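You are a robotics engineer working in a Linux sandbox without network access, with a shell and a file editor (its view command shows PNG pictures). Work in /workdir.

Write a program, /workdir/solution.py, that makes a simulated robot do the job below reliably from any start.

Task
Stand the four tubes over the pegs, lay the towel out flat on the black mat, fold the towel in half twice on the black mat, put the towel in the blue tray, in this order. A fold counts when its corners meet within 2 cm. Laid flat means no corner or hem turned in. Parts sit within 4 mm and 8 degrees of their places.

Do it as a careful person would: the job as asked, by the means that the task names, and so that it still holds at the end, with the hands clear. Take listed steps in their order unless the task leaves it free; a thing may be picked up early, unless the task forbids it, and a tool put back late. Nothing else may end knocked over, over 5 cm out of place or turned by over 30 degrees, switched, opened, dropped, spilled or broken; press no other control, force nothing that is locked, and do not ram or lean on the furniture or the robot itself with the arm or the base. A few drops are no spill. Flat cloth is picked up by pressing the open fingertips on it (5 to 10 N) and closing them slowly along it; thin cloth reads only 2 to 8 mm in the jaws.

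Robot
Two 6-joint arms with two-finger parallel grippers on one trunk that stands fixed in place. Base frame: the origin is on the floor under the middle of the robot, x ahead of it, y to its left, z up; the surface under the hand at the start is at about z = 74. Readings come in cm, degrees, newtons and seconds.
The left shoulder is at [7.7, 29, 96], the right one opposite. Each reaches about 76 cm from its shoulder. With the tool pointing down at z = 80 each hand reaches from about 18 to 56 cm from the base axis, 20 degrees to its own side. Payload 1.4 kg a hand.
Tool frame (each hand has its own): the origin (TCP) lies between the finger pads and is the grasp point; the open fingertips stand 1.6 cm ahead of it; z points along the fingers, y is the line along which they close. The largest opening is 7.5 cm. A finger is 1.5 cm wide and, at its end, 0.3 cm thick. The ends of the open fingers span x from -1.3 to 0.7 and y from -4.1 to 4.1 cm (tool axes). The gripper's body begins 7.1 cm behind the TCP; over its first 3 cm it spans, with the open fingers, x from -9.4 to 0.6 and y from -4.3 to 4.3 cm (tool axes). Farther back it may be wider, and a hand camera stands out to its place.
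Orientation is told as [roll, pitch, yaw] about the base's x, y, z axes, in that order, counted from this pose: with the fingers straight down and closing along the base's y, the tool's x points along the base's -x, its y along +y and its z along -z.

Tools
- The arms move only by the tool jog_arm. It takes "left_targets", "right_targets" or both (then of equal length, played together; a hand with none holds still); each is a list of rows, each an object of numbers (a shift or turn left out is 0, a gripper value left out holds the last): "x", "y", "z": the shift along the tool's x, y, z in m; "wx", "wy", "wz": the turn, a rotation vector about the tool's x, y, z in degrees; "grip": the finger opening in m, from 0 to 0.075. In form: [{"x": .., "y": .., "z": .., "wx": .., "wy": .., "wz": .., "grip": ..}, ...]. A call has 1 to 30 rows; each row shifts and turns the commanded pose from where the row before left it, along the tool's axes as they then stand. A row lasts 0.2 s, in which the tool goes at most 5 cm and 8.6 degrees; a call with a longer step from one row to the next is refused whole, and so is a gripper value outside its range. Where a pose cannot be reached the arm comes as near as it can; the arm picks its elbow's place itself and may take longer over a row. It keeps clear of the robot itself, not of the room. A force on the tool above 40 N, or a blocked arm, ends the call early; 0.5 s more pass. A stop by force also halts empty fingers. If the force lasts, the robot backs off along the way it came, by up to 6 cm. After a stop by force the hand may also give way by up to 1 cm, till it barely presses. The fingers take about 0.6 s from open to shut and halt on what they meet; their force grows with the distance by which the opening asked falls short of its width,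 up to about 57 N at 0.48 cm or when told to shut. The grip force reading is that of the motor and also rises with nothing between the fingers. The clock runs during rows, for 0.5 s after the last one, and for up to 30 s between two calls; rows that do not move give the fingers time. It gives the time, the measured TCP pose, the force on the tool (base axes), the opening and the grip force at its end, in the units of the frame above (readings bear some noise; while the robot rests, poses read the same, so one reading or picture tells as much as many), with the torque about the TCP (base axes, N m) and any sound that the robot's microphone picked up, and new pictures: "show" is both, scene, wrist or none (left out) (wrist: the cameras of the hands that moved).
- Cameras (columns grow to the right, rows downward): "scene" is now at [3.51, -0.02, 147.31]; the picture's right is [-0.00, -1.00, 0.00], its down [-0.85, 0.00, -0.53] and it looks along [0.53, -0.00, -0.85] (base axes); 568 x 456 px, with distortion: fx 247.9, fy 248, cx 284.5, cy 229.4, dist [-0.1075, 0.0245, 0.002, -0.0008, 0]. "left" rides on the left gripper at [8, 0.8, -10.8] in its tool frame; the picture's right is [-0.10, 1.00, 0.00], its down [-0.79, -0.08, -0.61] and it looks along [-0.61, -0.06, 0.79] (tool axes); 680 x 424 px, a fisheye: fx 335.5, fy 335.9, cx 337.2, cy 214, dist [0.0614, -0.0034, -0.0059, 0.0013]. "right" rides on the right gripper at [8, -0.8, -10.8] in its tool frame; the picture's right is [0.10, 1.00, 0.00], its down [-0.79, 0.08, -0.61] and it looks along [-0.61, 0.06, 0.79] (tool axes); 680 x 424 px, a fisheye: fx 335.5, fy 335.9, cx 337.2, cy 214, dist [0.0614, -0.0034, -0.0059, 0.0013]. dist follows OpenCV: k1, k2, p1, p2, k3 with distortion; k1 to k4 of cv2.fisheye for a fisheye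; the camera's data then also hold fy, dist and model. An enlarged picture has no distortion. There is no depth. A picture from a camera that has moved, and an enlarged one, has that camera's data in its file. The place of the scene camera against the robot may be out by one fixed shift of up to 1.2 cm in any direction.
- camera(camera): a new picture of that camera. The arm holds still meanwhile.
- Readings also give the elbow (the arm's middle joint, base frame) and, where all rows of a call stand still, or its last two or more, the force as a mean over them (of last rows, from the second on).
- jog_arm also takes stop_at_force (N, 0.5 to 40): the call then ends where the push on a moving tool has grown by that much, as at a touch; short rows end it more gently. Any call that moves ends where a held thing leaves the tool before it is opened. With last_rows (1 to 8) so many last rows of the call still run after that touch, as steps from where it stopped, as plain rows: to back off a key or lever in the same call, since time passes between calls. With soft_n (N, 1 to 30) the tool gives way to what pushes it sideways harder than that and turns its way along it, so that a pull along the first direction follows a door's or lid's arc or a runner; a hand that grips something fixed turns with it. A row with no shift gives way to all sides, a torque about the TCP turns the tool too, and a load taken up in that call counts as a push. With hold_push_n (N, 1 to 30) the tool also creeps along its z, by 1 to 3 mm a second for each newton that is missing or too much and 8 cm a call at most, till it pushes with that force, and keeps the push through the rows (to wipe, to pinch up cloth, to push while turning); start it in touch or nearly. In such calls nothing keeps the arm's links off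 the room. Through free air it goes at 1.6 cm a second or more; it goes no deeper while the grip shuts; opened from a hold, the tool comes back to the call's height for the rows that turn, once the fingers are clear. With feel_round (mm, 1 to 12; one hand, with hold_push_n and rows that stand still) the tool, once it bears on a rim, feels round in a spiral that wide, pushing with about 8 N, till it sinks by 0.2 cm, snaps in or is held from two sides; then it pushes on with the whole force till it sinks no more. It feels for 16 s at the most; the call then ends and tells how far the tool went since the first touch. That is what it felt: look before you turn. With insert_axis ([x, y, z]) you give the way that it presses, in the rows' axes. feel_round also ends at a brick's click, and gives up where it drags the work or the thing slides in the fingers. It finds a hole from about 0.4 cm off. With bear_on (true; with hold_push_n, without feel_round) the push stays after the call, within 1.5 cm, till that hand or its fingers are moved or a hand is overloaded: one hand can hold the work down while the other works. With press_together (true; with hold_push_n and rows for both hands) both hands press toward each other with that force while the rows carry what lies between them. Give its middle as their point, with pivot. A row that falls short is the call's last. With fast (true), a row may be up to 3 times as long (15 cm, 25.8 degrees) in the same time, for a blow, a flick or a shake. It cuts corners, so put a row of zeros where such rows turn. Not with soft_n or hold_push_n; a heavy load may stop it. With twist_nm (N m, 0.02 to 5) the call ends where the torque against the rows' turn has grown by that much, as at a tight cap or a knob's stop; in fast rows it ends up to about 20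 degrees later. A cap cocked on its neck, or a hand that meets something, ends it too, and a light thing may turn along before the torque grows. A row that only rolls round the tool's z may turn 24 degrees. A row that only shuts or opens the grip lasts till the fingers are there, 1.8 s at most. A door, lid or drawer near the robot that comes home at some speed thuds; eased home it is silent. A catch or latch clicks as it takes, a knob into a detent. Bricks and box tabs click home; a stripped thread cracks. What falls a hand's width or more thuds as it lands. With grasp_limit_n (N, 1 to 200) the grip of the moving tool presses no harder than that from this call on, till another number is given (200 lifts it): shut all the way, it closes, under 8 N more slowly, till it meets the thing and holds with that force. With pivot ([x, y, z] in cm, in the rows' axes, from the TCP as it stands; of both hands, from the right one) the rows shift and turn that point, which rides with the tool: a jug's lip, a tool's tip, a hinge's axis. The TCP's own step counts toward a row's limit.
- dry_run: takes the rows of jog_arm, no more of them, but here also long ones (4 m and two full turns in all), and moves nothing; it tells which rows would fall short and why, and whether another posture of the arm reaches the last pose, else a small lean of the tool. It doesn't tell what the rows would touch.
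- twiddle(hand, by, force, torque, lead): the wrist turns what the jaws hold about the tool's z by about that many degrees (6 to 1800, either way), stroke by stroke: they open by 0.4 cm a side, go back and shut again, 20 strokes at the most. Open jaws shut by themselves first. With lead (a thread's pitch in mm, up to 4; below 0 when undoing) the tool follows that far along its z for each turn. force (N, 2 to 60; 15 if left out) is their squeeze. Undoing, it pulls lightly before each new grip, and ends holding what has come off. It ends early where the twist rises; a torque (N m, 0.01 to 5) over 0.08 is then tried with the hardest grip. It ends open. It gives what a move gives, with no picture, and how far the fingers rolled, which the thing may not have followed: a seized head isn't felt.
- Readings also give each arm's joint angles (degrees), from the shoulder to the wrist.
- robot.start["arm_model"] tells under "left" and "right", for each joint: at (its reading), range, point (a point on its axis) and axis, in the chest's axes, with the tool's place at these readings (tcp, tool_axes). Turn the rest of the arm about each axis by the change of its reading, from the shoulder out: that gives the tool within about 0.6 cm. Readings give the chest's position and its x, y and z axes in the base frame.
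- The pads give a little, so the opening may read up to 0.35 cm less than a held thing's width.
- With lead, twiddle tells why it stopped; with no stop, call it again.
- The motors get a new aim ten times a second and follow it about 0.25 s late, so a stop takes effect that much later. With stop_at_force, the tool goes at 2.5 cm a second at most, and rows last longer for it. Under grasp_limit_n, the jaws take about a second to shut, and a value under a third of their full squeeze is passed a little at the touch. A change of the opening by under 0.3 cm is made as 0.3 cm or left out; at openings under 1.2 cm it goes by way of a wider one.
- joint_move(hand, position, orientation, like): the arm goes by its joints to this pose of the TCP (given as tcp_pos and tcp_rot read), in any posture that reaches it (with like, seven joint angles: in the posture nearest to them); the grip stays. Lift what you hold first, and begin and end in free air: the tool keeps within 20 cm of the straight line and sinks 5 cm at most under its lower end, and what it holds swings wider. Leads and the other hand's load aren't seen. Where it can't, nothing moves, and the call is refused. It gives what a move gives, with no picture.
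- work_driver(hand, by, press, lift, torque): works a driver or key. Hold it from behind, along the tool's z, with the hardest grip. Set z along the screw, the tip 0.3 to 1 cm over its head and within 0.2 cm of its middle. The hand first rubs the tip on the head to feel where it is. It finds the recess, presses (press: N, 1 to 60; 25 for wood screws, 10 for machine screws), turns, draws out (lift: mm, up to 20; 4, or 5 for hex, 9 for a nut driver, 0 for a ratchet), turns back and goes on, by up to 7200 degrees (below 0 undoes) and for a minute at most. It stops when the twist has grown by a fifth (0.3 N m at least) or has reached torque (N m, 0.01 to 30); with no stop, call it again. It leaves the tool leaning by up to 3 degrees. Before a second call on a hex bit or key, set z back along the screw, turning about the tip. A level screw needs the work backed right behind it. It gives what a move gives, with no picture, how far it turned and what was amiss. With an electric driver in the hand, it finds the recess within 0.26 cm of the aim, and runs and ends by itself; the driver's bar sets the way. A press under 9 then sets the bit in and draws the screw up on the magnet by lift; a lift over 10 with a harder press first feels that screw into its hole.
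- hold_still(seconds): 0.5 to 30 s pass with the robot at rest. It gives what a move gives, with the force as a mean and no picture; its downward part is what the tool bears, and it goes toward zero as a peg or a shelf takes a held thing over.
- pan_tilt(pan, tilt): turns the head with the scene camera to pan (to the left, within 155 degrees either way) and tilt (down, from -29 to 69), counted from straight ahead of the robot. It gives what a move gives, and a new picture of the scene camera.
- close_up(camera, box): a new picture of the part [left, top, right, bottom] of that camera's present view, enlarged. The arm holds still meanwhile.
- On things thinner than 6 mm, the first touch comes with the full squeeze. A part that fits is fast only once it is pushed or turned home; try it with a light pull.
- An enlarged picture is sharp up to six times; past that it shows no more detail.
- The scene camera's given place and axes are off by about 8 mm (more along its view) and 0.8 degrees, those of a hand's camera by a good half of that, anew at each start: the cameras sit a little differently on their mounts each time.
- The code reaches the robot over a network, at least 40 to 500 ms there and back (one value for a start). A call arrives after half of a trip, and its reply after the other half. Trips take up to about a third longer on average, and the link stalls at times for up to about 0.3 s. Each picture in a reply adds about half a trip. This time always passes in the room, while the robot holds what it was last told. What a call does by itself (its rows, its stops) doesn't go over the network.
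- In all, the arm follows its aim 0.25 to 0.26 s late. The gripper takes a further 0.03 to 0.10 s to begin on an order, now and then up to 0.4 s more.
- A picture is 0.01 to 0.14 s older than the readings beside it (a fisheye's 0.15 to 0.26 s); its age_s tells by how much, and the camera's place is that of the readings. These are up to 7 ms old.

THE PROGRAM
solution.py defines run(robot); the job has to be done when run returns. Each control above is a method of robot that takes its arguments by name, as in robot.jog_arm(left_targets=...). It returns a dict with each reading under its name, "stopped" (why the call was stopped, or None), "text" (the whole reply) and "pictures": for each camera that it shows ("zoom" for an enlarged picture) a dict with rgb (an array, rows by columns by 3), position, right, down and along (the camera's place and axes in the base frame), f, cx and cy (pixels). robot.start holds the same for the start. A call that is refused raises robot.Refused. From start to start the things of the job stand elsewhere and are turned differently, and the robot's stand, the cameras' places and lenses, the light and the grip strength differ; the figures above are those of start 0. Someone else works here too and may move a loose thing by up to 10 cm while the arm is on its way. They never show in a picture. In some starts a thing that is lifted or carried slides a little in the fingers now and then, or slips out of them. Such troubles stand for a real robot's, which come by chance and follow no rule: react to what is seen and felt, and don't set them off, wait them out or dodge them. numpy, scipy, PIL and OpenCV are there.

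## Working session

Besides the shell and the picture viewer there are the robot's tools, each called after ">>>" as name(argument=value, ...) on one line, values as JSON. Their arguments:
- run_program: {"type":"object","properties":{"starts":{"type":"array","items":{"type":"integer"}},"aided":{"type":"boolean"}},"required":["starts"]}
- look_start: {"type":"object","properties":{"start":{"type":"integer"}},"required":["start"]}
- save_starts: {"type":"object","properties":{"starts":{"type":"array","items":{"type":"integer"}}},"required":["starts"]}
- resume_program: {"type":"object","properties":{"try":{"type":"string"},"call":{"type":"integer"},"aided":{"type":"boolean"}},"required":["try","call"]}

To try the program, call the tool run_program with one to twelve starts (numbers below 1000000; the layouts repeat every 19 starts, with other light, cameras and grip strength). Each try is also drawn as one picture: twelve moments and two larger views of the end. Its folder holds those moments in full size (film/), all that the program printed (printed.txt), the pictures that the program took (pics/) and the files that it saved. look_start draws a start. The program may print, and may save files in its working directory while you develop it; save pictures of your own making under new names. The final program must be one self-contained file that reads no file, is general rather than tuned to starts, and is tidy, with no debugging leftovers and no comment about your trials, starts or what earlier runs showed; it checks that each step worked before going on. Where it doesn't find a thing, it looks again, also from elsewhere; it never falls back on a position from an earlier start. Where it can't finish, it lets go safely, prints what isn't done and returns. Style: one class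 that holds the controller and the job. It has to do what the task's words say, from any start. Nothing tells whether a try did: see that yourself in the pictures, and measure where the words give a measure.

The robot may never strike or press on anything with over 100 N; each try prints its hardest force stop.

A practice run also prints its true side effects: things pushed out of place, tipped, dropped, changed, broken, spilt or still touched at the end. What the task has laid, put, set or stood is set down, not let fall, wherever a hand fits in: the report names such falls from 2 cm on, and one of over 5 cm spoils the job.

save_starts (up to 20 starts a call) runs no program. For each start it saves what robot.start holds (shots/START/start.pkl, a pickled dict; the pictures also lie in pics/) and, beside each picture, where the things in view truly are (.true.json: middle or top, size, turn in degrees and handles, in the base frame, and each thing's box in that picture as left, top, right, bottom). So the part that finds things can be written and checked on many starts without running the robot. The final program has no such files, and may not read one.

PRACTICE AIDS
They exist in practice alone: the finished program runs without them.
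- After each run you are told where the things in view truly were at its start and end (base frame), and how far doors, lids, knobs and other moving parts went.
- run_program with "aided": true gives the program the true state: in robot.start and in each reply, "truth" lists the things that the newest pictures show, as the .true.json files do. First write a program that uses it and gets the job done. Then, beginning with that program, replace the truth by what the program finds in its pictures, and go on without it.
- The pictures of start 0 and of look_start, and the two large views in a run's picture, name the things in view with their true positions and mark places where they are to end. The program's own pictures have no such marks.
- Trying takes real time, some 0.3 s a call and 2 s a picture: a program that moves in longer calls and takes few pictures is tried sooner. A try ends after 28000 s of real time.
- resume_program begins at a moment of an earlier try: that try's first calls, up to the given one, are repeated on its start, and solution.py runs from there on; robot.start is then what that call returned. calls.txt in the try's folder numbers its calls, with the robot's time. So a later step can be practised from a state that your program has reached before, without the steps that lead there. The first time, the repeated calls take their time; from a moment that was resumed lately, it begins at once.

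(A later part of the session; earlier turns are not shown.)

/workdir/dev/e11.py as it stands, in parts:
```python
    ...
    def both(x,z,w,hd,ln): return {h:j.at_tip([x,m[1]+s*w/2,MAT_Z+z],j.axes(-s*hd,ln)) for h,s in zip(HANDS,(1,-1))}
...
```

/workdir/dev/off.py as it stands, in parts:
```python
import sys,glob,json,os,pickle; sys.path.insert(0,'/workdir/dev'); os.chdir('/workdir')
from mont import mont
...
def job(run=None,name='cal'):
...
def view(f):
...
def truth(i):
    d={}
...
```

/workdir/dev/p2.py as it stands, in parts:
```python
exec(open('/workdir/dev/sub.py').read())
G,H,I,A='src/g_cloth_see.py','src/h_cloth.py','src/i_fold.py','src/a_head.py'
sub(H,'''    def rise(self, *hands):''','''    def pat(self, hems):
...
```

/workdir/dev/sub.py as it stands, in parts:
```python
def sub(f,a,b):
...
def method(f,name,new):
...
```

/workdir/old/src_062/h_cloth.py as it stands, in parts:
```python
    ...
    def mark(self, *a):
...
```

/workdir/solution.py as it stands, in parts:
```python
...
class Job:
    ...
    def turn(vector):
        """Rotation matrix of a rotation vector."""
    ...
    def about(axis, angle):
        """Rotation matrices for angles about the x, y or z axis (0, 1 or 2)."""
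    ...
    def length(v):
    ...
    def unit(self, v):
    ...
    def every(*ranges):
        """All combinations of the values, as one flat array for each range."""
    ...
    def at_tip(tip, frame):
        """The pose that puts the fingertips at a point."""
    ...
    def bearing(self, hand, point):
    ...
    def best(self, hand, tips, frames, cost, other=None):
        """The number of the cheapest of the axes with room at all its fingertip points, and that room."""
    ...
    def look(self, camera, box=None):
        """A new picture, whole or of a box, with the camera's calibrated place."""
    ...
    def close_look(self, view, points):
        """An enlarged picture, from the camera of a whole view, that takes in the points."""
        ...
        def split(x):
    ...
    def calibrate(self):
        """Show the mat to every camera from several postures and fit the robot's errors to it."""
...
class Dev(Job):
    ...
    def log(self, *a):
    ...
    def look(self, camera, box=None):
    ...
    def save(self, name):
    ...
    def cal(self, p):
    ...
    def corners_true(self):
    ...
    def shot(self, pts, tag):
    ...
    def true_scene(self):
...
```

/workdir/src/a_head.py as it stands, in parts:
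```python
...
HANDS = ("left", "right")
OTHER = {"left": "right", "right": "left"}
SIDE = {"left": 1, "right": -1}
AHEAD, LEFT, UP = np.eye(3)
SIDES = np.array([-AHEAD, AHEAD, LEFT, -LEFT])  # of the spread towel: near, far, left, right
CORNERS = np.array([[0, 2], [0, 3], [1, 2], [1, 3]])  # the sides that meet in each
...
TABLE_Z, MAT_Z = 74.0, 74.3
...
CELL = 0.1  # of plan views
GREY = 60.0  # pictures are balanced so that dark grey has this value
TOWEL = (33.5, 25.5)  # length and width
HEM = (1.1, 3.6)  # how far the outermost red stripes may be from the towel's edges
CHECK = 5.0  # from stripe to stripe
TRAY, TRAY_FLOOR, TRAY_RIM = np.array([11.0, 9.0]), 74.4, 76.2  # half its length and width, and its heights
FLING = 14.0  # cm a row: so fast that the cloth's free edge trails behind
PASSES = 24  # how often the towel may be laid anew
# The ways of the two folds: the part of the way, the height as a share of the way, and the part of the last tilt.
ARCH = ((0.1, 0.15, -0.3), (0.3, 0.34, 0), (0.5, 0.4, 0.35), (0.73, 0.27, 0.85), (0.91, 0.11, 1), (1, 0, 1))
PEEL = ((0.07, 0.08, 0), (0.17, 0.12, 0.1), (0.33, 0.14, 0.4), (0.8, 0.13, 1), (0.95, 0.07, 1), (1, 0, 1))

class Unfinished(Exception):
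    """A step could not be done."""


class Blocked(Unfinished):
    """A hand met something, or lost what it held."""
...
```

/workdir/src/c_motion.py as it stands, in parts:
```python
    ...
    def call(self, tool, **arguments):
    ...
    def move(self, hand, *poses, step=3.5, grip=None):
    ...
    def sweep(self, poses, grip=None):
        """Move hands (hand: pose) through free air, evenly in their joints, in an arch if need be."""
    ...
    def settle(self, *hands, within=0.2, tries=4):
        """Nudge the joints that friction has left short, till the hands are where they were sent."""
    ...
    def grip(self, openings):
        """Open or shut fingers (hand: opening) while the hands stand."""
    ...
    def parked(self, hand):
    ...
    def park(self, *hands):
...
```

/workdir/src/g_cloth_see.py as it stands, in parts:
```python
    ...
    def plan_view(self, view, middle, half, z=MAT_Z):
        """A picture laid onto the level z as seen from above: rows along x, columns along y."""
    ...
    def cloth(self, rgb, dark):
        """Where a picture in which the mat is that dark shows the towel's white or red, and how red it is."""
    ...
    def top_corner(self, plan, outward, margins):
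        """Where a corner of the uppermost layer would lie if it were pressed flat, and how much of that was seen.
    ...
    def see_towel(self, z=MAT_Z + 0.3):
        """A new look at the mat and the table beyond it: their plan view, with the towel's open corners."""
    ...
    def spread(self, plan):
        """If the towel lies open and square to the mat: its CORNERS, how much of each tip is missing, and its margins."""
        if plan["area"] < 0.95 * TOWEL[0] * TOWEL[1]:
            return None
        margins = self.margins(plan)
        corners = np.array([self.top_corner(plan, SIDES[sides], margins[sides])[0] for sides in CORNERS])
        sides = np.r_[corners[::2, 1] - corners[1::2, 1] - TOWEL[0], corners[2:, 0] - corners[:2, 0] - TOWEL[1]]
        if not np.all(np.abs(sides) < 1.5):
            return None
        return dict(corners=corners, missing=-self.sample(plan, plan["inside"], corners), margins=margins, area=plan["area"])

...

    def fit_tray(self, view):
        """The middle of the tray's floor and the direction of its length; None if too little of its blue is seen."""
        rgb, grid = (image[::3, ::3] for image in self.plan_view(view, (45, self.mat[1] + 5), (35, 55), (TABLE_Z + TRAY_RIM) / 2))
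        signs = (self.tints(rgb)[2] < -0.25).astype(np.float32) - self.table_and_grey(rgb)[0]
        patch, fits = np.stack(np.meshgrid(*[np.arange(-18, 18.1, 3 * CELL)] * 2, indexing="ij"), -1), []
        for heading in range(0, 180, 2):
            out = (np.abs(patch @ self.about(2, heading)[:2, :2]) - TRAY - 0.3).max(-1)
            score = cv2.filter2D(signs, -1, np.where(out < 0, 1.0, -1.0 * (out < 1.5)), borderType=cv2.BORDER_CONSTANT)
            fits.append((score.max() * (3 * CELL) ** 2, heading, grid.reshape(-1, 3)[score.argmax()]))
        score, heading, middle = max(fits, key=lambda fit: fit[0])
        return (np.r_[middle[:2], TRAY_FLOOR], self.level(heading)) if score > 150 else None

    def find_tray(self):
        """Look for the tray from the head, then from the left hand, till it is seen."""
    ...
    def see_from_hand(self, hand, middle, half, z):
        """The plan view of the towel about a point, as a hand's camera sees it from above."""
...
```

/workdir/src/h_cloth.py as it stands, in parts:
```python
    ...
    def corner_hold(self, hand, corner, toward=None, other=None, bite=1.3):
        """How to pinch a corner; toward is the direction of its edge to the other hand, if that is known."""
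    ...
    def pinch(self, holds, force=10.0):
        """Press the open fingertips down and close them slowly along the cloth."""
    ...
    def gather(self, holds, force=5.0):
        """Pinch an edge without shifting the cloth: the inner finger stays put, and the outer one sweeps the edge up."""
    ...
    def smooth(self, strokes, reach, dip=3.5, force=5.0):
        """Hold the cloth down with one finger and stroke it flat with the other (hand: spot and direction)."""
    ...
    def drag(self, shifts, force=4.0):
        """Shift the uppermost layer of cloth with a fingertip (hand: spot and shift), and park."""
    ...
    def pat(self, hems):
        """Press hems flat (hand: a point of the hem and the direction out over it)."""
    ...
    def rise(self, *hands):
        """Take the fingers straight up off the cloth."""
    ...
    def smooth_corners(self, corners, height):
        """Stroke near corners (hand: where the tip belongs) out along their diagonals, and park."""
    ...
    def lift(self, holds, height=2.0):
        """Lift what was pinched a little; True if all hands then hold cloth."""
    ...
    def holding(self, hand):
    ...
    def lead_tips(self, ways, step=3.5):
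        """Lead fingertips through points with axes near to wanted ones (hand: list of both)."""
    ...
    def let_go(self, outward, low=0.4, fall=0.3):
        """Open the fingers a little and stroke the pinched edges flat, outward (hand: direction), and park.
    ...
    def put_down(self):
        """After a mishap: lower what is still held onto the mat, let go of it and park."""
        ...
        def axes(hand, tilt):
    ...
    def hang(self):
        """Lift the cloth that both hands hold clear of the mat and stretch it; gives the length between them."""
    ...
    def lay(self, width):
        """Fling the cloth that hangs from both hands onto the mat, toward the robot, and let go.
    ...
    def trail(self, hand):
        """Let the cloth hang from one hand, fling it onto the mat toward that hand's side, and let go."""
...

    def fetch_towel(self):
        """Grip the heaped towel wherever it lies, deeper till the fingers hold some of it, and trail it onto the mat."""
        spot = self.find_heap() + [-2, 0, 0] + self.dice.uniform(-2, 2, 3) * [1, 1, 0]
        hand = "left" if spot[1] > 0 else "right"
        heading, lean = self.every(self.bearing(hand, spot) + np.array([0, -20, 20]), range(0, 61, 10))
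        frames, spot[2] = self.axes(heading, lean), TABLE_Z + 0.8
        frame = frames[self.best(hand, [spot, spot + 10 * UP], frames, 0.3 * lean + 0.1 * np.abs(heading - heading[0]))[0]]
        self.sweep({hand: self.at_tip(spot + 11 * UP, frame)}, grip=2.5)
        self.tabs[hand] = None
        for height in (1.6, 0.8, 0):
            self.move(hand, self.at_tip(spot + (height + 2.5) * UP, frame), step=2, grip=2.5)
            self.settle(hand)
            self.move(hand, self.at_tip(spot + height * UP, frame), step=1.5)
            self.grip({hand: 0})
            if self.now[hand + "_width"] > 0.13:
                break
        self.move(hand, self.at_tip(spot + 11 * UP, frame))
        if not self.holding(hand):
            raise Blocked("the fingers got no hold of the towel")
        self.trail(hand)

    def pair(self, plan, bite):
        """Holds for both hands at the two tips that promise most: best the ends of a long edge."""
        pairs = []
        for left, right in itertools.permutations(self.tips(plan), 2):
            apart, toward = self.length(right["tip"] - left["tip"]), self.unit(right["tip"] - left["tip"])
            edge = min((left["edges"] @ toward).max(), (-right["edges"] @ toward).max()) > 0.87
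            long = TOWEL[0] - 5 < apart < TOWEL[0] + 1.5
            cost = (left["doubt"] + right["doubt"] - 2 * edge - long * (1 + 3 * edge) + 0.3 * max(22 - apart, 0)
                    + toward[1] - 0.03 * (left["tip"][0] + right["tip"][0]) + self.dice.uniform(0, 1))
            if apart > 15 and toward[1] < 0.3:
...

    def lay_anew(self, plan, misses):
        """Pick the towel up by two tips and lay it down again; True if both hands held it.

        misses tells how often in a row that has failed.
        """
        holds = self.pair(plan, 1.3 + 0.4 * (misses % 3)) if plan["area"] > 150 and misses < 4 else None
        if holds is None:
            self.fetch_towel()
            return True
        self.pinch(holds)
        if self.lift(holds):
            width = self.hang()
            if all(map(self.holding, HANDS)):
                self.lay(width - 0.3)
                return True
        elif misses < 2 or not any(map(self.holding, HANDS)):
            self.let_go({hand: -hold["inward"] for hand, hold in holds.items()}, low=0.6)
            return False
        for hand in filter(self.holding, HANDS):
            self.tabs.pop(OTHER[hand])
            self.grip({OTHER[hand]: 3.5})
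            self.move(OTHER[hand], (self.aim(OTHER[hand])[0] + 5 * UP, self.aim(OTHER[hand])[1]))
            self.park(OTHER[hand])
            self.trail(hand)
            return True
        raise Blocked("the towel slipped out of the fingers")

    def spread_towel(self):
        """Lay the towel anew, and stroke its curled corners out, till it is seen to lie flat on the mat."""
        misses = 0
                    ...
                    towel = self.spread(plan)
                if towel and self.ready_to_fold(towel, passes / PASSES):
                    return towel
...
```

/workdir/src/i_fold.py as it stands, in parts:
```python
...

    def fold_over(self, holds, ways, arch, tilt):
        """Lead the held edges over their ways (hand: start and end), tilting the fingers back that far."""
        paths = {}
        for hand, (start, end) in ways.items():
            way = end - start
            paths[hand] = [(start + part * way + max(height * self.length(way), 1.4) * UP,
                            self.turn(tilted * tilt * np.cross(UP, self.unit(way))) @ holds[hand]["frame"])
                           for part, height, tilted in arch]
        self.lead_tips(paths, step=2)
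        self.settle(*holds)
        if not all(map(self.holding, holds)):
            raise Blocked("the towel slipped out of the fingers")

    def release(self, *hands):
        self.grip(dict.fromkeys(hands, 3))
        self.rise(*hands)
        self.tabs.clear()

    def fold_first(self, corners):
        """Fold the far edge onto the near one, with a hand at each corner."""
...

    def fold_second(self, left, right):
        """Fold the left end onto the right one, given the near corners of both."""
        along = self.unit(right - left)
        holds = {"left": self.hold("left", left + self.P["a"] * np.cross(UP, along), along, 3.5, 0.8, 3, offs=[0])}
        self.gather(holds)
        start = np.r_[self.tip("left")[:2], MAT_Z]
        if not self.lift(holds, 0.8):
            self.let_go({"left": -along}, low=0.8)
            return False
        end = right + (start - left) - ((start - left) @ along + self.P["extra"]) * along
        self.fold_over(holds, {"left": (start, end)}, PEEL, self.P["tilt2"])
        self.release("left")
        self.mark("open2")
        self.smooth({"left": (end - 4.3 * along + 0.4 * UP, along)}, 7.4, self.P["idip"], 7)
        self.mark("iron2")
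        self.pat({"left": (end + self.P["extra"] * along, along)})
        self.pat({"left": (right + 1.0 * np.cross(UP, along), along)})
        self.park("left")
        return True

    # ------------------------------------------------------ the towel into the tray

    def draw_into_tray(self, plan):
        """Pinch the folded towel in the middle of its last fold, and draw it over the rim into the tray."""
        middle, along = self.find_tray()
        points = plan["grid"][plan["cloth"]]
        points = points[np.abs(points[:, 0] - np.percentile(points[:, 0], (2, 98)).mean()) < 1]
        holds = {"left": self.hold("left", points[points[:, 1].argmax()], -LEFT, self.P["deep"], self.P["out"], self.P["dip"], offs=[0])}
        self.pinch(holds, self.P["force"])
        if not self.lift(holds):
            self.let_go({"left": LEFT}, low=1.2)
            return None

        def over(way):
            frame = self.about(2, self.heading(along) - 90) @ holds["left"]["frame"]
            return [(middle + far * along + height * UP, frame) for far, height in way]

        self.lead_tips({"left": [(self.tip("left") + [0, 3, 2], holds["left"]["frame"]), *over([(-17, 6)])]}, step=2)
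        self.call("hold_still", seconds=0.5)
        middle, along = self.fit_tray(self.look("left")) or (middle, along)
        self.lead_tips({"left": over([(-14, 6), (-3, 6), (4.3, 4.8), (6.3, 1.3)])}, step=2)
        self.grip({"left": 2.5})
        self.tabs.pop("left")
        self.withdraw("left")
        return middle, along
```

View /workdir/pics/m.png

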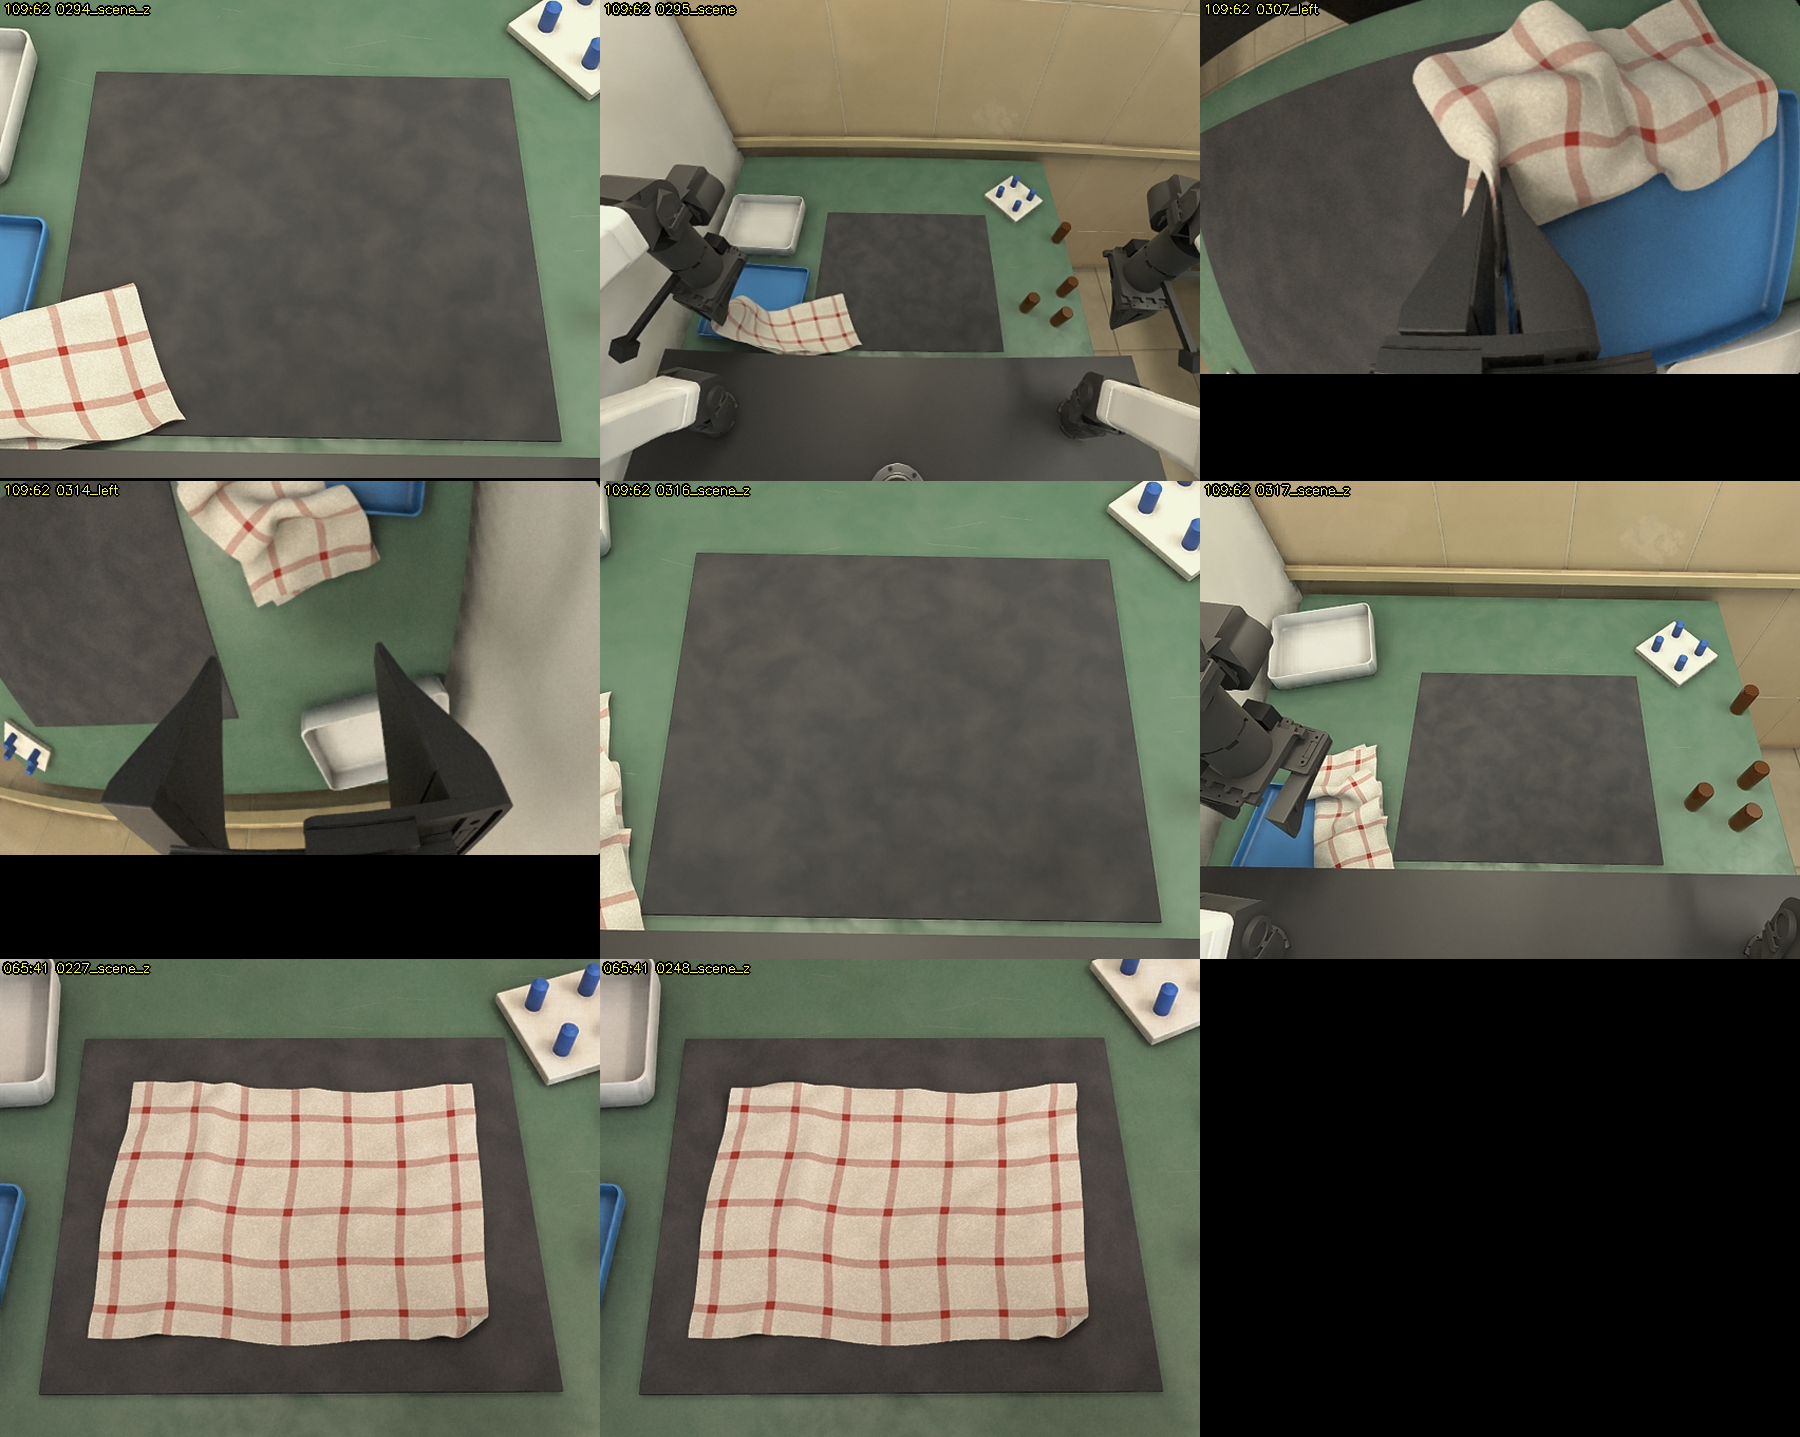

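```bash
cd /workdir && cat > /tmp/ed2.py <<'E'
import sys; sys.path.insert(0,'/workdir/dev')
from sub import *
A,C,H,I,G='src/a_head.py','src/c_motion.py','src/h_cloth.py','src/i_fold.py','src/g_cloth_see.py'
sub(A,'TOWEL = (33.5, 25.5)  # length and width\n','TOWEL = (33.5, 25.5)  # length and width\nAREA = TOWEL[0] * TOWEL[1]\n')
sub(G,'0.95 * TOWEL[0] * TOWEL[1]','0.95 * AREA')
method(G,'ready_to_fold','''    def well_placed(self, towel, leeway):
        """Whether the open towel lies on the mat and in reach.

        It is a little out of square, and should lean to the right: the second fold takes that back.
        """
        corners = towel["corners"]
        off_mat = np.abs((corners[:, :2] - self.mat[:2]) @ self.about(2, self.mat[2])[:2, :2]) - self.mat[3:]
        lean = (corners[2:] - corners[:2]).mean(0) @ self.unit((corners[::2] - corners[1::2]).sum(0))
        return off_mat.max() < -0.3 and np.abs(corners[:, 0] - 42.7).max() < 15.7 + leeway and lean < 0.2 + leeway ** 2

    def lies_flat(self, towel, leeway):
        """Whether no corner or hem of the open towel is turned in."""
        return (towel["missing"] - [0.8, 0.8, 0.6, 0.6]).max() < 0.3 * leeway and towel["area"] > (0.98 - 0.01 * leeway) * AREA
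''')
method(G,'find_heap','''    def heap_in(self, view):
        """The middle of the heaped towel, known by its red stripes; None if a picture does not show it."""
        rgb, grid = self.plan_view(view, self.mat[:2] + [5, 13], (24, 37), TABLE_Z + 2.5)
        stripes = ndimage.binary_opening(self.cloth(rgb, GREY)[1] > 0.1) & (grid[..., 1] < self.wall)
        patch = self.largest(ndimage.distance_transform_edt(~stripes) < 2.5 / CELL) & stripes
        return np.percentile(grid[patch], (2, 98), axis=0).mean(0) if patch.sum() * CELL ** 2 > 12 else None

    def find_heap(self):
        """Look for the towel all over the table, with the left arm out of the way in one way after another."""
        table = np.stack(self.every(self.mat[0] + np.array([-20, 30]), self.mat[1] + np.array([-25, 50]), [TABLE_Z]), -1)
        for shift in ([0, 4, 10], [8, -30, 6], [0, 0, 0]):
            heap = self.heap_in(self.close_look(self.overview, table))
            if heap is not None:
                return heap
            self.sweep({"left": (self.parked("left")[0] + shift, self.parked("left")[1])})
        raise Unfinished("the towel was not found")
''')
sub(G,'(35, 55), (TABLE_Z + TRAY_RIM) / 2))','(35, 55), TRAY_RIM))')
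sub(G,'\n\n\n    def fit_tray','\n\n    def fit_tray') if '\n\n\n    def fit_tray' in open(G).read() else None
method(H,'fetch_towel','''    def fetch_towel(self):
        """Grip the heaped towel wherever it lies, deeper till the fingers hold some of it, and trail it onto the mat."""
        heap = self.find_heap()
        hand = "left" if heap[1] > 0 else "right"
        for _ in range(2):
            spot = np.r_[np.maximum(heap[:2] + [-2, 0] + self.dice.uniform(-2, 2, 2), [26, -99]), TABLE_Z + 0.8]
            heading, lean = self.every(self.bearing(hand, spot) + np.array([0, -20, 20]), range(0, 61, 10))
            frames = self.axes(heading, lean)
            frame = frames[self.best(hand, [spot, spot + 10 * UP], frames, 0.3 * lean + 0.1 * np.abs(heading - heading[0]))[0]]
            self.sweep({hand: self.at_tip(spot + 7 * UP - 7 * frame[:, 2], frame)}, grip=7.5)
            seen = self.heap_in(self.look(hand))
            self.mark("heap", heap=heap, seen=seen)
            if seen is None or self.length(seen - heap) < 5:
                break
            heap = seen
        self.tabs[hand] = None
        for height in (1.6, 0.7):
            self.move(hand, *(self.at_tip(spot + above * UP, frame) for above in (6, height + 2.5)), step=2, grip=2.5)
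            self.settle(hand)
            self.move(hand, self.at_tip(spot + height * UP, frame), step=1.5)
            self.grip({hand: 0})
            if self.now[hand + "_width"] > 0.13:
                break
        else:
            self.pinch({hand: dict(tip=spot - 0.3 * UP, frame=frame, opening=4, tab=None)}, 8)
        self.move(hand, self.at_tip(spot + 11 * UP, frame))
        if not self.holding(hand):
            raise Blocked("the fingers got no hold of the towel")
        self.trail(hand)
''')
method(H,'pair','''    def pair(self, plan, bite, stalls):
        """Holds for both hands at the two tips that promise most: best the ends of a long edge.

        The more often laying anew has led no further (stalls), the more it counts that they are true corners.
        """
        pairs = []
        for left, right in itertools.permutations(self.tips(plan), 2):
            apart, toward = self.length(right["tip"] - left["tip"]), self.unit(right["tip"] - left["tip"])
            edge = min((left["edges"] @ toward).max(), (-right["edges"] @ toward).max()) > 0.87
            long = TOWEL[0] - 5 < apart < TOWEL[0] + 1.5
            cost = ((left["doubt"] + right["doubt"] + self.dice.uniform(0, 1)) * (1 + 0.7 * stalls) - 2 * edge - long * (1 + 3 * edge)
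                    + 0.3 * max(22 - apart, 0) + toward[1] - 0.03 * (left["tip"][0] + right["tip"][0]))
            if apart > 15 and toward[1] < 0.3:
                pairs.append((cost, left, right, toward if edge else None))
        for _, left, right, toward in sorted(pairs, key=lambda pair: pair[0]):
            first = self.corner_hold("left", left, toward, bite=bite)
            second = self.corner_hold("right", right, None if toward is None else -toward,
                                      self.at_tip(first["tip"], first["frame"]), bite)
            if min(first["room"], second["room"]) > 0.5:
                return {"left": first, "right": second}
        return {}

    def single(self, plan, bite):
        """A hold for one hand at the surest of the tips that are in reach."""
        for tip in self.tips(plan):
            hand = "left" if tip["tip"][1] > -3 else "right"
            hold = self.corner_hold(hand, tip, bite=bite)
            if hold["room"] > 0.5:
                return {hand: hold}
        return {}
''')
method(H,'lay_anew','''    def lay_anew(self, plan, misses, stalls):
        """Pick the towel up by two tips, or else by one, and lay it down again; False if the fingers missed it.

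        misses tells how often in a row that has happened, and stalls how often it has led no further.
        """
        holds, bite = {}, 1.3 + 0.4 * (misses % 3)
        if plan["area"] > 150 and misses < 4:
            holds = stalls < STALLS and self.pair(plan, bite, stalls) or self.single(plan, bite)
        if not holds:
            self.fetch_towel()
            return True
        self.pinch(holds)
        if not self.lift(holds) and (misses < 2 or not any(map(self.holding, HANDS))):
            self.let_go({hand: -hold["inward"] for hand, hold in holds.items()}, low=0.6)
            return False
        width = self.hang() if all(map(self.holding, HANDS)) else None
        if all(map(self.holding, HANDS)):
            self.lay(width - 0.3)
            return True
        for hand in filter(self.holding, HANDS):
            if OTHER[hand] in holds:
                self.tabs.pop(OTHER[hand])
                self.grip({OTHER[hand]: 3.5})
                self.rise(OTHER[hand])
                self.park(OTHER[hand])
            self.trail(hand)
            return True
        raise Blocked("the towel slipped out of the fingers")
''')
method(H,'spread_towel','''    def spread_towel(self, anew):
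        """Lay the towel anew, and stroke its curled corners out, till it is seen to lie flat on the mat.

        With anew it is laid at least once.
        """
        misses = stalls = largest = 0
        for passes in range(PASSES):
            try:
                plan = self.see_towel()
                towel = self.spread(plan)
                if towel and (passes or not anew) and self.well_placed(towel, passes / PASSES):
                    curled = {hand: towel["corners"][i] for i, hand in enumerate(HANDS) if towel["missing"][i] > 0.55}
                    if curled:
                        self.smooth_corners(curled, 0)
                        plan = self.see_towel()
                        towel = self.spread(plan)
                    if towel and self.lies_flat(towel, passes / PASSES):
                        return towel
                stalls = stalls + 1 if plan["area"] < min(1.05 * largest, 0.95 * AREA) and stalls < STALLS else 0
                largest = largest if stalls else plan["area"]
                misses = 0 if self.lay_anew(plan, misses, stalls) else misses + 1
            except Blocked as trouble:
                print("while spreading the towel:", trouble)
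                self.put_down()
                misses += 1
        raise Unfinished("the towel would not lie flat")
''')
sub(A,'PASSES = 24  # how often the towel may be laid anew\n','PASSES, STALLS = 30, 4  # how often the towel may be laid anew, and how often by both hands to no gain\n')
method(I,'fold_over','''    def fold_over(self, holds, ways, arch, tilt):
        """Lead the held edges over their ways (hand: start and end), tilting the fingers back that far."""
        paths = {}
        for hand, (start, end) in ways.items():
            way = end - start
            paths[hand] = [(start + part * way + max(height * self.length(way), 1.4) * UP,
                            self.turn(tilted * tilt * np.cross(UP, self.unit(way))) @ holds[hand]["frame"])
                           for part, height, tilted in arch]
        self.lead_tips(paths, step=2)
        if not all(map(self.holding, holds)):
            raise Blocked("the towel slipped out of the fingers")
''')
method(I,'release','''    def release(self, *hands):
        self.settle(*hands)
        self.grip(dict.fromkeys(hands, 3))
        self.rise(*hands)
        self.tabs.clear()
''')
method(I,'fold_first','''    def fold_first(self, towel):
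        """Fold the far edge onto the near one, with a hand at each corner; gives where its corners belong."""
        near, far, margins = towel["corners"][:2], towel["corners"][2:], towel["margins"]
        toward, along = self.unit((near - far).sum(0)), self.unit(far[1] - far[0])
        holds = {hand: self.hold(hand, corner + self.P["inset"] * SIDE[hand] * along, toward, 2.7, 0.9, offs=[0]) for hand, corner in zip(HANDS, far)}
        self.gather(holds)
        starts = np.array([[*self.tip(hand)[:2], MAT_Z] for hand in HANDS])
        if not self.lift(holds, 1) or min(self.now[hand + "_width"] for hand in HANDS) < 0.11:
            self.let_go(dict.fromkeys(HANDS, -toward))
            return None
        aside = (starts - far).mean(0) @ along + self.P["bias"]
        for arch in (ARCH[:3], ARCH[3:]):
            plan = self.see_towel()
            for corner, sides in zip(near, CORNERS):
                tip, seen = self.top_corner(plan, SIDES[sides], margins[sides])
                if seen > 0.5 and self.length(tip - corner) < 3:
                    corner[:] = tip
            self.mark("base", near=near)
            along = self.unit(near[1] - near[0])
            away = np.cross(UP, along)
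            ends = near.mean(0) + np.outer(aside + self.length(starts[0] - starts[1]) * np.array([-0.5, 0.5]), along)
            ends += np.outer(np.add(self.P["targets"], self.P["short"]), away)
            self.fold_over(holds, dict(zip(HANDS, zip(starts, ends))), arch, 15)
        self.release(*HANDS)
        targets = near + np.outer(self.P["targets"], away) + self.P["bias"] * along
        self.smooth_corners(dict(zip(HANDS, targets)), 0.2)
        return targets

    def true_first(self, towel, targets):
        """Shift the corners of the upper layer till they are seen where they belong; False if that fails."""
        for tries in range(3):
            plan = self.see_towel()
            tips = np.array([self.top_corner(plan, SIDES[[0, side]], towel["margins"][[1, side]])[0] for side in (2, 3)])
            off = tips - targets
            self.mark(f"fold1{tries or ''}", TL=tips[0], TR=tips[1], off=off, area=plan["area"])
            if not (np.all(np.abs(off) < [4, 1.5, 1]) and abs(plan["area"] / AREA - 0.52) < 0.04):
                return False
            shifts = {hand: (tip + [3.5, -2.5 * SIDE[hand], 0.2], -far / 0.7 * AHEAD)
                      for hand, tip, far in zip(HANDS, tips, off[:, 0]) if abs(far) > 0.45}
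            if not shifts or tries == 2:
                return np.abs(off[:, 0]).max() < 1.2
            self.drag(shifts)
''')
method(I,'fold_second','''    def fold_second(self, left, right):
        """Fold the left end onto the right one, given the near corners of both."""
        along = self.unit(right - left)
        holds = {"left": self.hold("left", left + self.P["a"] * np.cross(UP, along), along, 3.5, 0.8, 3, offs=[0])}
        self.gather(holds)
        start = np.r_[self.tip("left")[:2], MAT_Z]
        if not self.lift(holds, 0.8):
            self.let_go({"left": -along}, low=0.8)
            return False
        end = right + (start - left) - ((start - left) @ along + self.P["extra"]) * along - 0.15 * AHEAD
        self.fold_over(holds, {"left": (start, end)}, PEEL, self.P["tilt2"])
        self.release("left")
        self.smooth({"left": (end - 4.3 * along + 0.4 * UP, along)}, 7.4, 5, 7)
        self.pat({"left": (end + self.P["extra"] * along, along)})
        self.pat({"left": (right + 1.0 * np.cross(UP, along), along)})
        self.park("left")
        return True

    def true_second(self, towel):
        """Shift the corner of the uppermost layer till it is seen where it belongs; gives the plan view, if that works."""
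        target = towel["corners"][1] + [0.2, -0.1, 0]
        for tries in range(3):
            plan = self.see_towel(MAT_Z + 0.7)
            tip, seen = self.top_corner(plan, SIDES[[0, 3]], towel["margins"][[0, 2]])
            off = tip - target
            self.mark(f"fold2{tries or ''}", T=tip, seen=seen, off=off, area=plan["area"])
            if not (self.length(off) < 3 and seen > 0.5):
                return None
            if self.length(off) < 0.5 or tries == 2:
                return plan
            self.drag({"left": (tip + [2.5, 2.5, 0.6], -off / 0.7)})
''')
method(I,'draw_into_tray','''    def draw_into_tray(self, plan):
        """Pinch the folded towel in the middle of its last fold, and draw it over the rim into the tray."""
        def over(way):
            return [middle + far * along + height * UP for far, height in way]

        middle, along = self.find_tray()
        points = plan["grid"][plan["cloth"]]
        points = points[np.abs(points[:, 0] - np.percentile(points[:, 0], (2, 98)).mean()) < 1]
        hold = self.hold("left", points[points[:, 1].argmax()], -LEFT, 1.6, 0.6, 5, offs=[0], via=over(RIM_WAY))
        self.gather({"left": hold}, 4)
        if not self.lift({"left": hold}):
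            self.let_go({"left": LEFT}, low=1.2)
            return None
        frame = self.about(2, self.heading(along) - 90) @ hold["frame"]
        self.lead_tips({"left": [(self.tip("left") + [0, 3, 2], hold["frame"]), (over(RIM_WAY)[0], frame)]}, step=2)
        self.call("hold_still", seconds=0.5)
        middle, along = self.fit_tray(self.look("left")) or (middle, along)
        frame = self.about(2, self.heading(along) - 90) @ hold["frame"]
        self.lead_tips({"left": [(tip, frame) for tip in over(RIM_WAY)]}, step=2)
        self.release("left")
        return middle, along
''')
sub(A,'\n\n\nclass Unfinished','\nRIM_WAY = ((-17, 6), (-3, 6), (4.3, 4.8), (6.3, 1.3))  # of the folded towel\'s fold: along the tray, and the height\n\n\nclass Unfinished')
E
python3 /tmp/ed2.py && cat > dev/bench.py <<'E'
import json
def layers(j):
    C=j.corners_true()[0]
    return None if C is None or not hasattr(j,'order') else C[j.order][[1,3,2,0]]
def R(x): return None if x is None else np.round(np.nan_to_num(x,nan=99),2).tolist()
def rec(j,tag,**kw):
    L=layers(j); j.log('REC',json.dumps(dict(tag=tag,round=j.round,P=j.P,pic=j.last,L=R(L),**{k:R(v) for k,v in kw.items()})))
Dev.mark=rec
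def folds(j,t):
    F,m=t['corners'],t['margins']; T=j.corners_true()[0]; j.order=np.linalg.norm(F[:,None]-T,axis=2).argmin(1)
    rec(j,'flat',F=F,m=m,missing=t['missing']); j.towel=t; j.save(f'flat{j.round}')
    j.tag='fold1'; targets=j.fold_first(t)
    if targets is None: return j.log('MISS fold1')
    if not j.true_first(t,targets): return j.log('BAD fold1')
    j.save(f'fold1{j.round}'); j.tag='fold2'
    if not j.fold_second(F[0],F[1]): return j.log('MISS fold2')
    plan=j.true_second(t)
    if plan is None: return j.log('BAD fold2')
    j.plan=plan; j.save(f'fold2{j.round}'); del j.plan
    j.tag='tray'; tray=j.draw_into_tray(plan)
    if tray is None: return j.log('MISS tray')
    plan=j.see_from_hand('left',tray[0],(13,15),TRAY_FLOOR+0.7); tt=j.truth('tray')
    rec(j,'tray',p=tray[0],yaw=j.heading(tray[1]),area=plan['area'],true=np.r_[j.cal(tt[0]['top']),0] if tt else None)
    j.sweep({'left':(j.parked('left')[0]+[0,4,10],j.parked('left')[1])}); j.shot(tray[0]+np.array([[13,15,0],[-13,-15,0],[13,-15,0],[-13,15,0]]),'tray'); rec(j,'tray2'); j.park('left'); j.save(f'tray{j.round}')
def once(j):
    j.tag='see'; folds(j,j.spread_towel(True))
def bench(j):
    j.P=params(j.no); j.round=0; j.calibrate(); j.true_scene(); j.save('cal')
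    while j.now['t']<UNTIL:
        j.P=params(j.no+j.round*5)
        try: once(j)
        except Blocked: j.put_down()
        j.round+=1
E
cat > dev/e45.py <<'E'
UNTIL=750
def params(n): return dict(inset=(1.5,2.5)[n//2%2],bias=(0.4,0.9)[n%2],short=(2.1,2.9),targets=(-0.7,0.4),a=(6.4,5.2)[n//2%2],extra=3.2,tilt2=(0,7)[n//4%2])
main=bench
E
dev/build.sh dev/bench.py dev/e45.py && python3 -m pyflakes solution.py | head; cat dev/build.sh; python3 - <<'E'
exec(open('/workdir/dev/off.py').read())
for f in ['109_start61/v/0060','130_start126/v/0060','109_start58/v/0060','065_start42/v/0051','130_start127/v/0085','130_start130/v/0060','109_start62/v/0317','109_start63/v/0324']:
    j=job(f.split('/')[0]); v=view('runs/'+f+'_scene_z'); print(j.heap_in(v),[t['centre'] for t in v['truth'] if t['name']=='towel'])
E
```

```text
#!/bin/bash
# usage: build.sh experiment.py ...
cd /workdir; cat src/*.py dev/mixin.py "$@" > solution.py; python3 -m py_compile solution.py; rm -rf __pycache__; python3 -m pyflakes solution.py 2>/dev/null | grep -i undefined
[68.07 32.45 76.5 ] [[67.6, 33.4, 75.9]]
[63.43 26.72 76.5 ] [[62.8, 27.0, 75.9]]
[62.02 26.97 76.5 ] [[61.9, 27.5, 75.9]]
[68.84 32.83 76.5 ] [[67.6, 33.4, 75.9]]
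[59.37 40.36 76.5 ] [[59.2, 40.7, 75.8]]
[52.43 36.43 76.5 ] [[51.8, 36.5, 75.9]]
[27.87 26.79 76.5 ] [[26.5, 27.4, 75.4]]
[41.47 32.98 76.5 ] [[41.4, 32.8, 74.9]]
```

```bash
cd /workdir && wc -l src/*.py dev/bench.py dev/e45.py dev/mixin.py && cat dev/bench.py dev/e45.py
```

```text
  105 src/a_head.py
  174 src/b_geom.py
  139 src/c_motion.py
  219 src/d_cam.py
  120 src/e_tubes_see.py
  161 src/f_tubes.py
  198 src/g_cloth_see.py
  354 src/h_cloth.py
  120 src/i_fold.py
   33 dev/bench.py
    3 dev/e45.py
   86 dev/mixin.py
 1712 total
import json
def layers(j):
    C=j.corners_true()[0]
    return None if C is None or not hasattr(j,'order') else C[j.order][[1,3,2,0]]
def R(x): return None if x is None else np.round(np.nan_to_num(x,nan=99),2).tolist()
def rec(j,tag,**kw):
    L=layers(j); j.log('REC',json.dumps(dict(tag=tag,round=j.round,P=j.P,pic=j.last,L=R(L),**{k:R(v) for k,v in kw.items()})))
Dev.mark=rec
def folds(j,t):
    F,m=t['corners'],t['margins']; T=j.corners_true()[0]; j.order=np.linalg.norm(F[:,None]-T,axis=2).argmin(1)
    rec(j,'flat',F=F,m=m,missing=t['missing']); j.towel=t; j.save(f'flat{j.round}')
    j.tag='fold1'; targets=j.fold_first(t)
    if targets is None: return j.log('MISS fold1')
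    if not j.true_first(t,targets): return j.log('BAD fold1')
    j.save(f'fold1{j.round}'); j.tag='fold2'
    if not j.fold_second(F[0],F[1]): return j.log('MISS fold2')
    plan=j.true_second(t)
    if plan is None: return j.log('BAD fold2')
    j.plan=plan; j.save(f'fold2{j.round}'); del j.plan
    j.tag='tray'; tray=j.draw_into_tray(plan)
    if tray is None: return j.log('MISS tray')
    plan=j.see_from_hand('left',tray[0],(13,15),TRAY_FLOOR+0.7); tt=j.truth('tray')
    rec(j,'tray',p=tray[0],yaw=j.heading(tray[1]),area=plan['area'],true=np.r_[j.cal(tt[0]['top']),0] if tt else None)
    j.sweep({'left':(j.parked('left')[0]+[0,4,10],j.parked('left')[1])}); j.shot(tray[0]+np.array([[13,15,0],[-13,-15,0],[13,-15,0],[-13,15,0]]),'tray'); rec(j,'tray2'); j.park('left'); j.save(f'tray{j.round}')
def once(j):
    j.tag='see'; folds(j,j.spread_towel(True))
def bench(j):
    j.P=params(j.no); j.round=0; j.calibrate(); j.true_scene(); j.save('cal')
    while j.now['t']<UNTIL:
        j.P=params(j.no+j.round*5)
        try: once(j)
        except Blocked: j.put_down()
        j.round+=1
UNTIL=750
def params(n): return dict(inset=(1.5,2.5)[n//2%2],bias=(0.4,0.9)[n%2],short=(2.1,2.9),targets=(-0.7,0.4),a=(6.4,5.2)[n//2%2],extra=3.2,tilt2=(0,7)[n//4%2])
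main=bench
```

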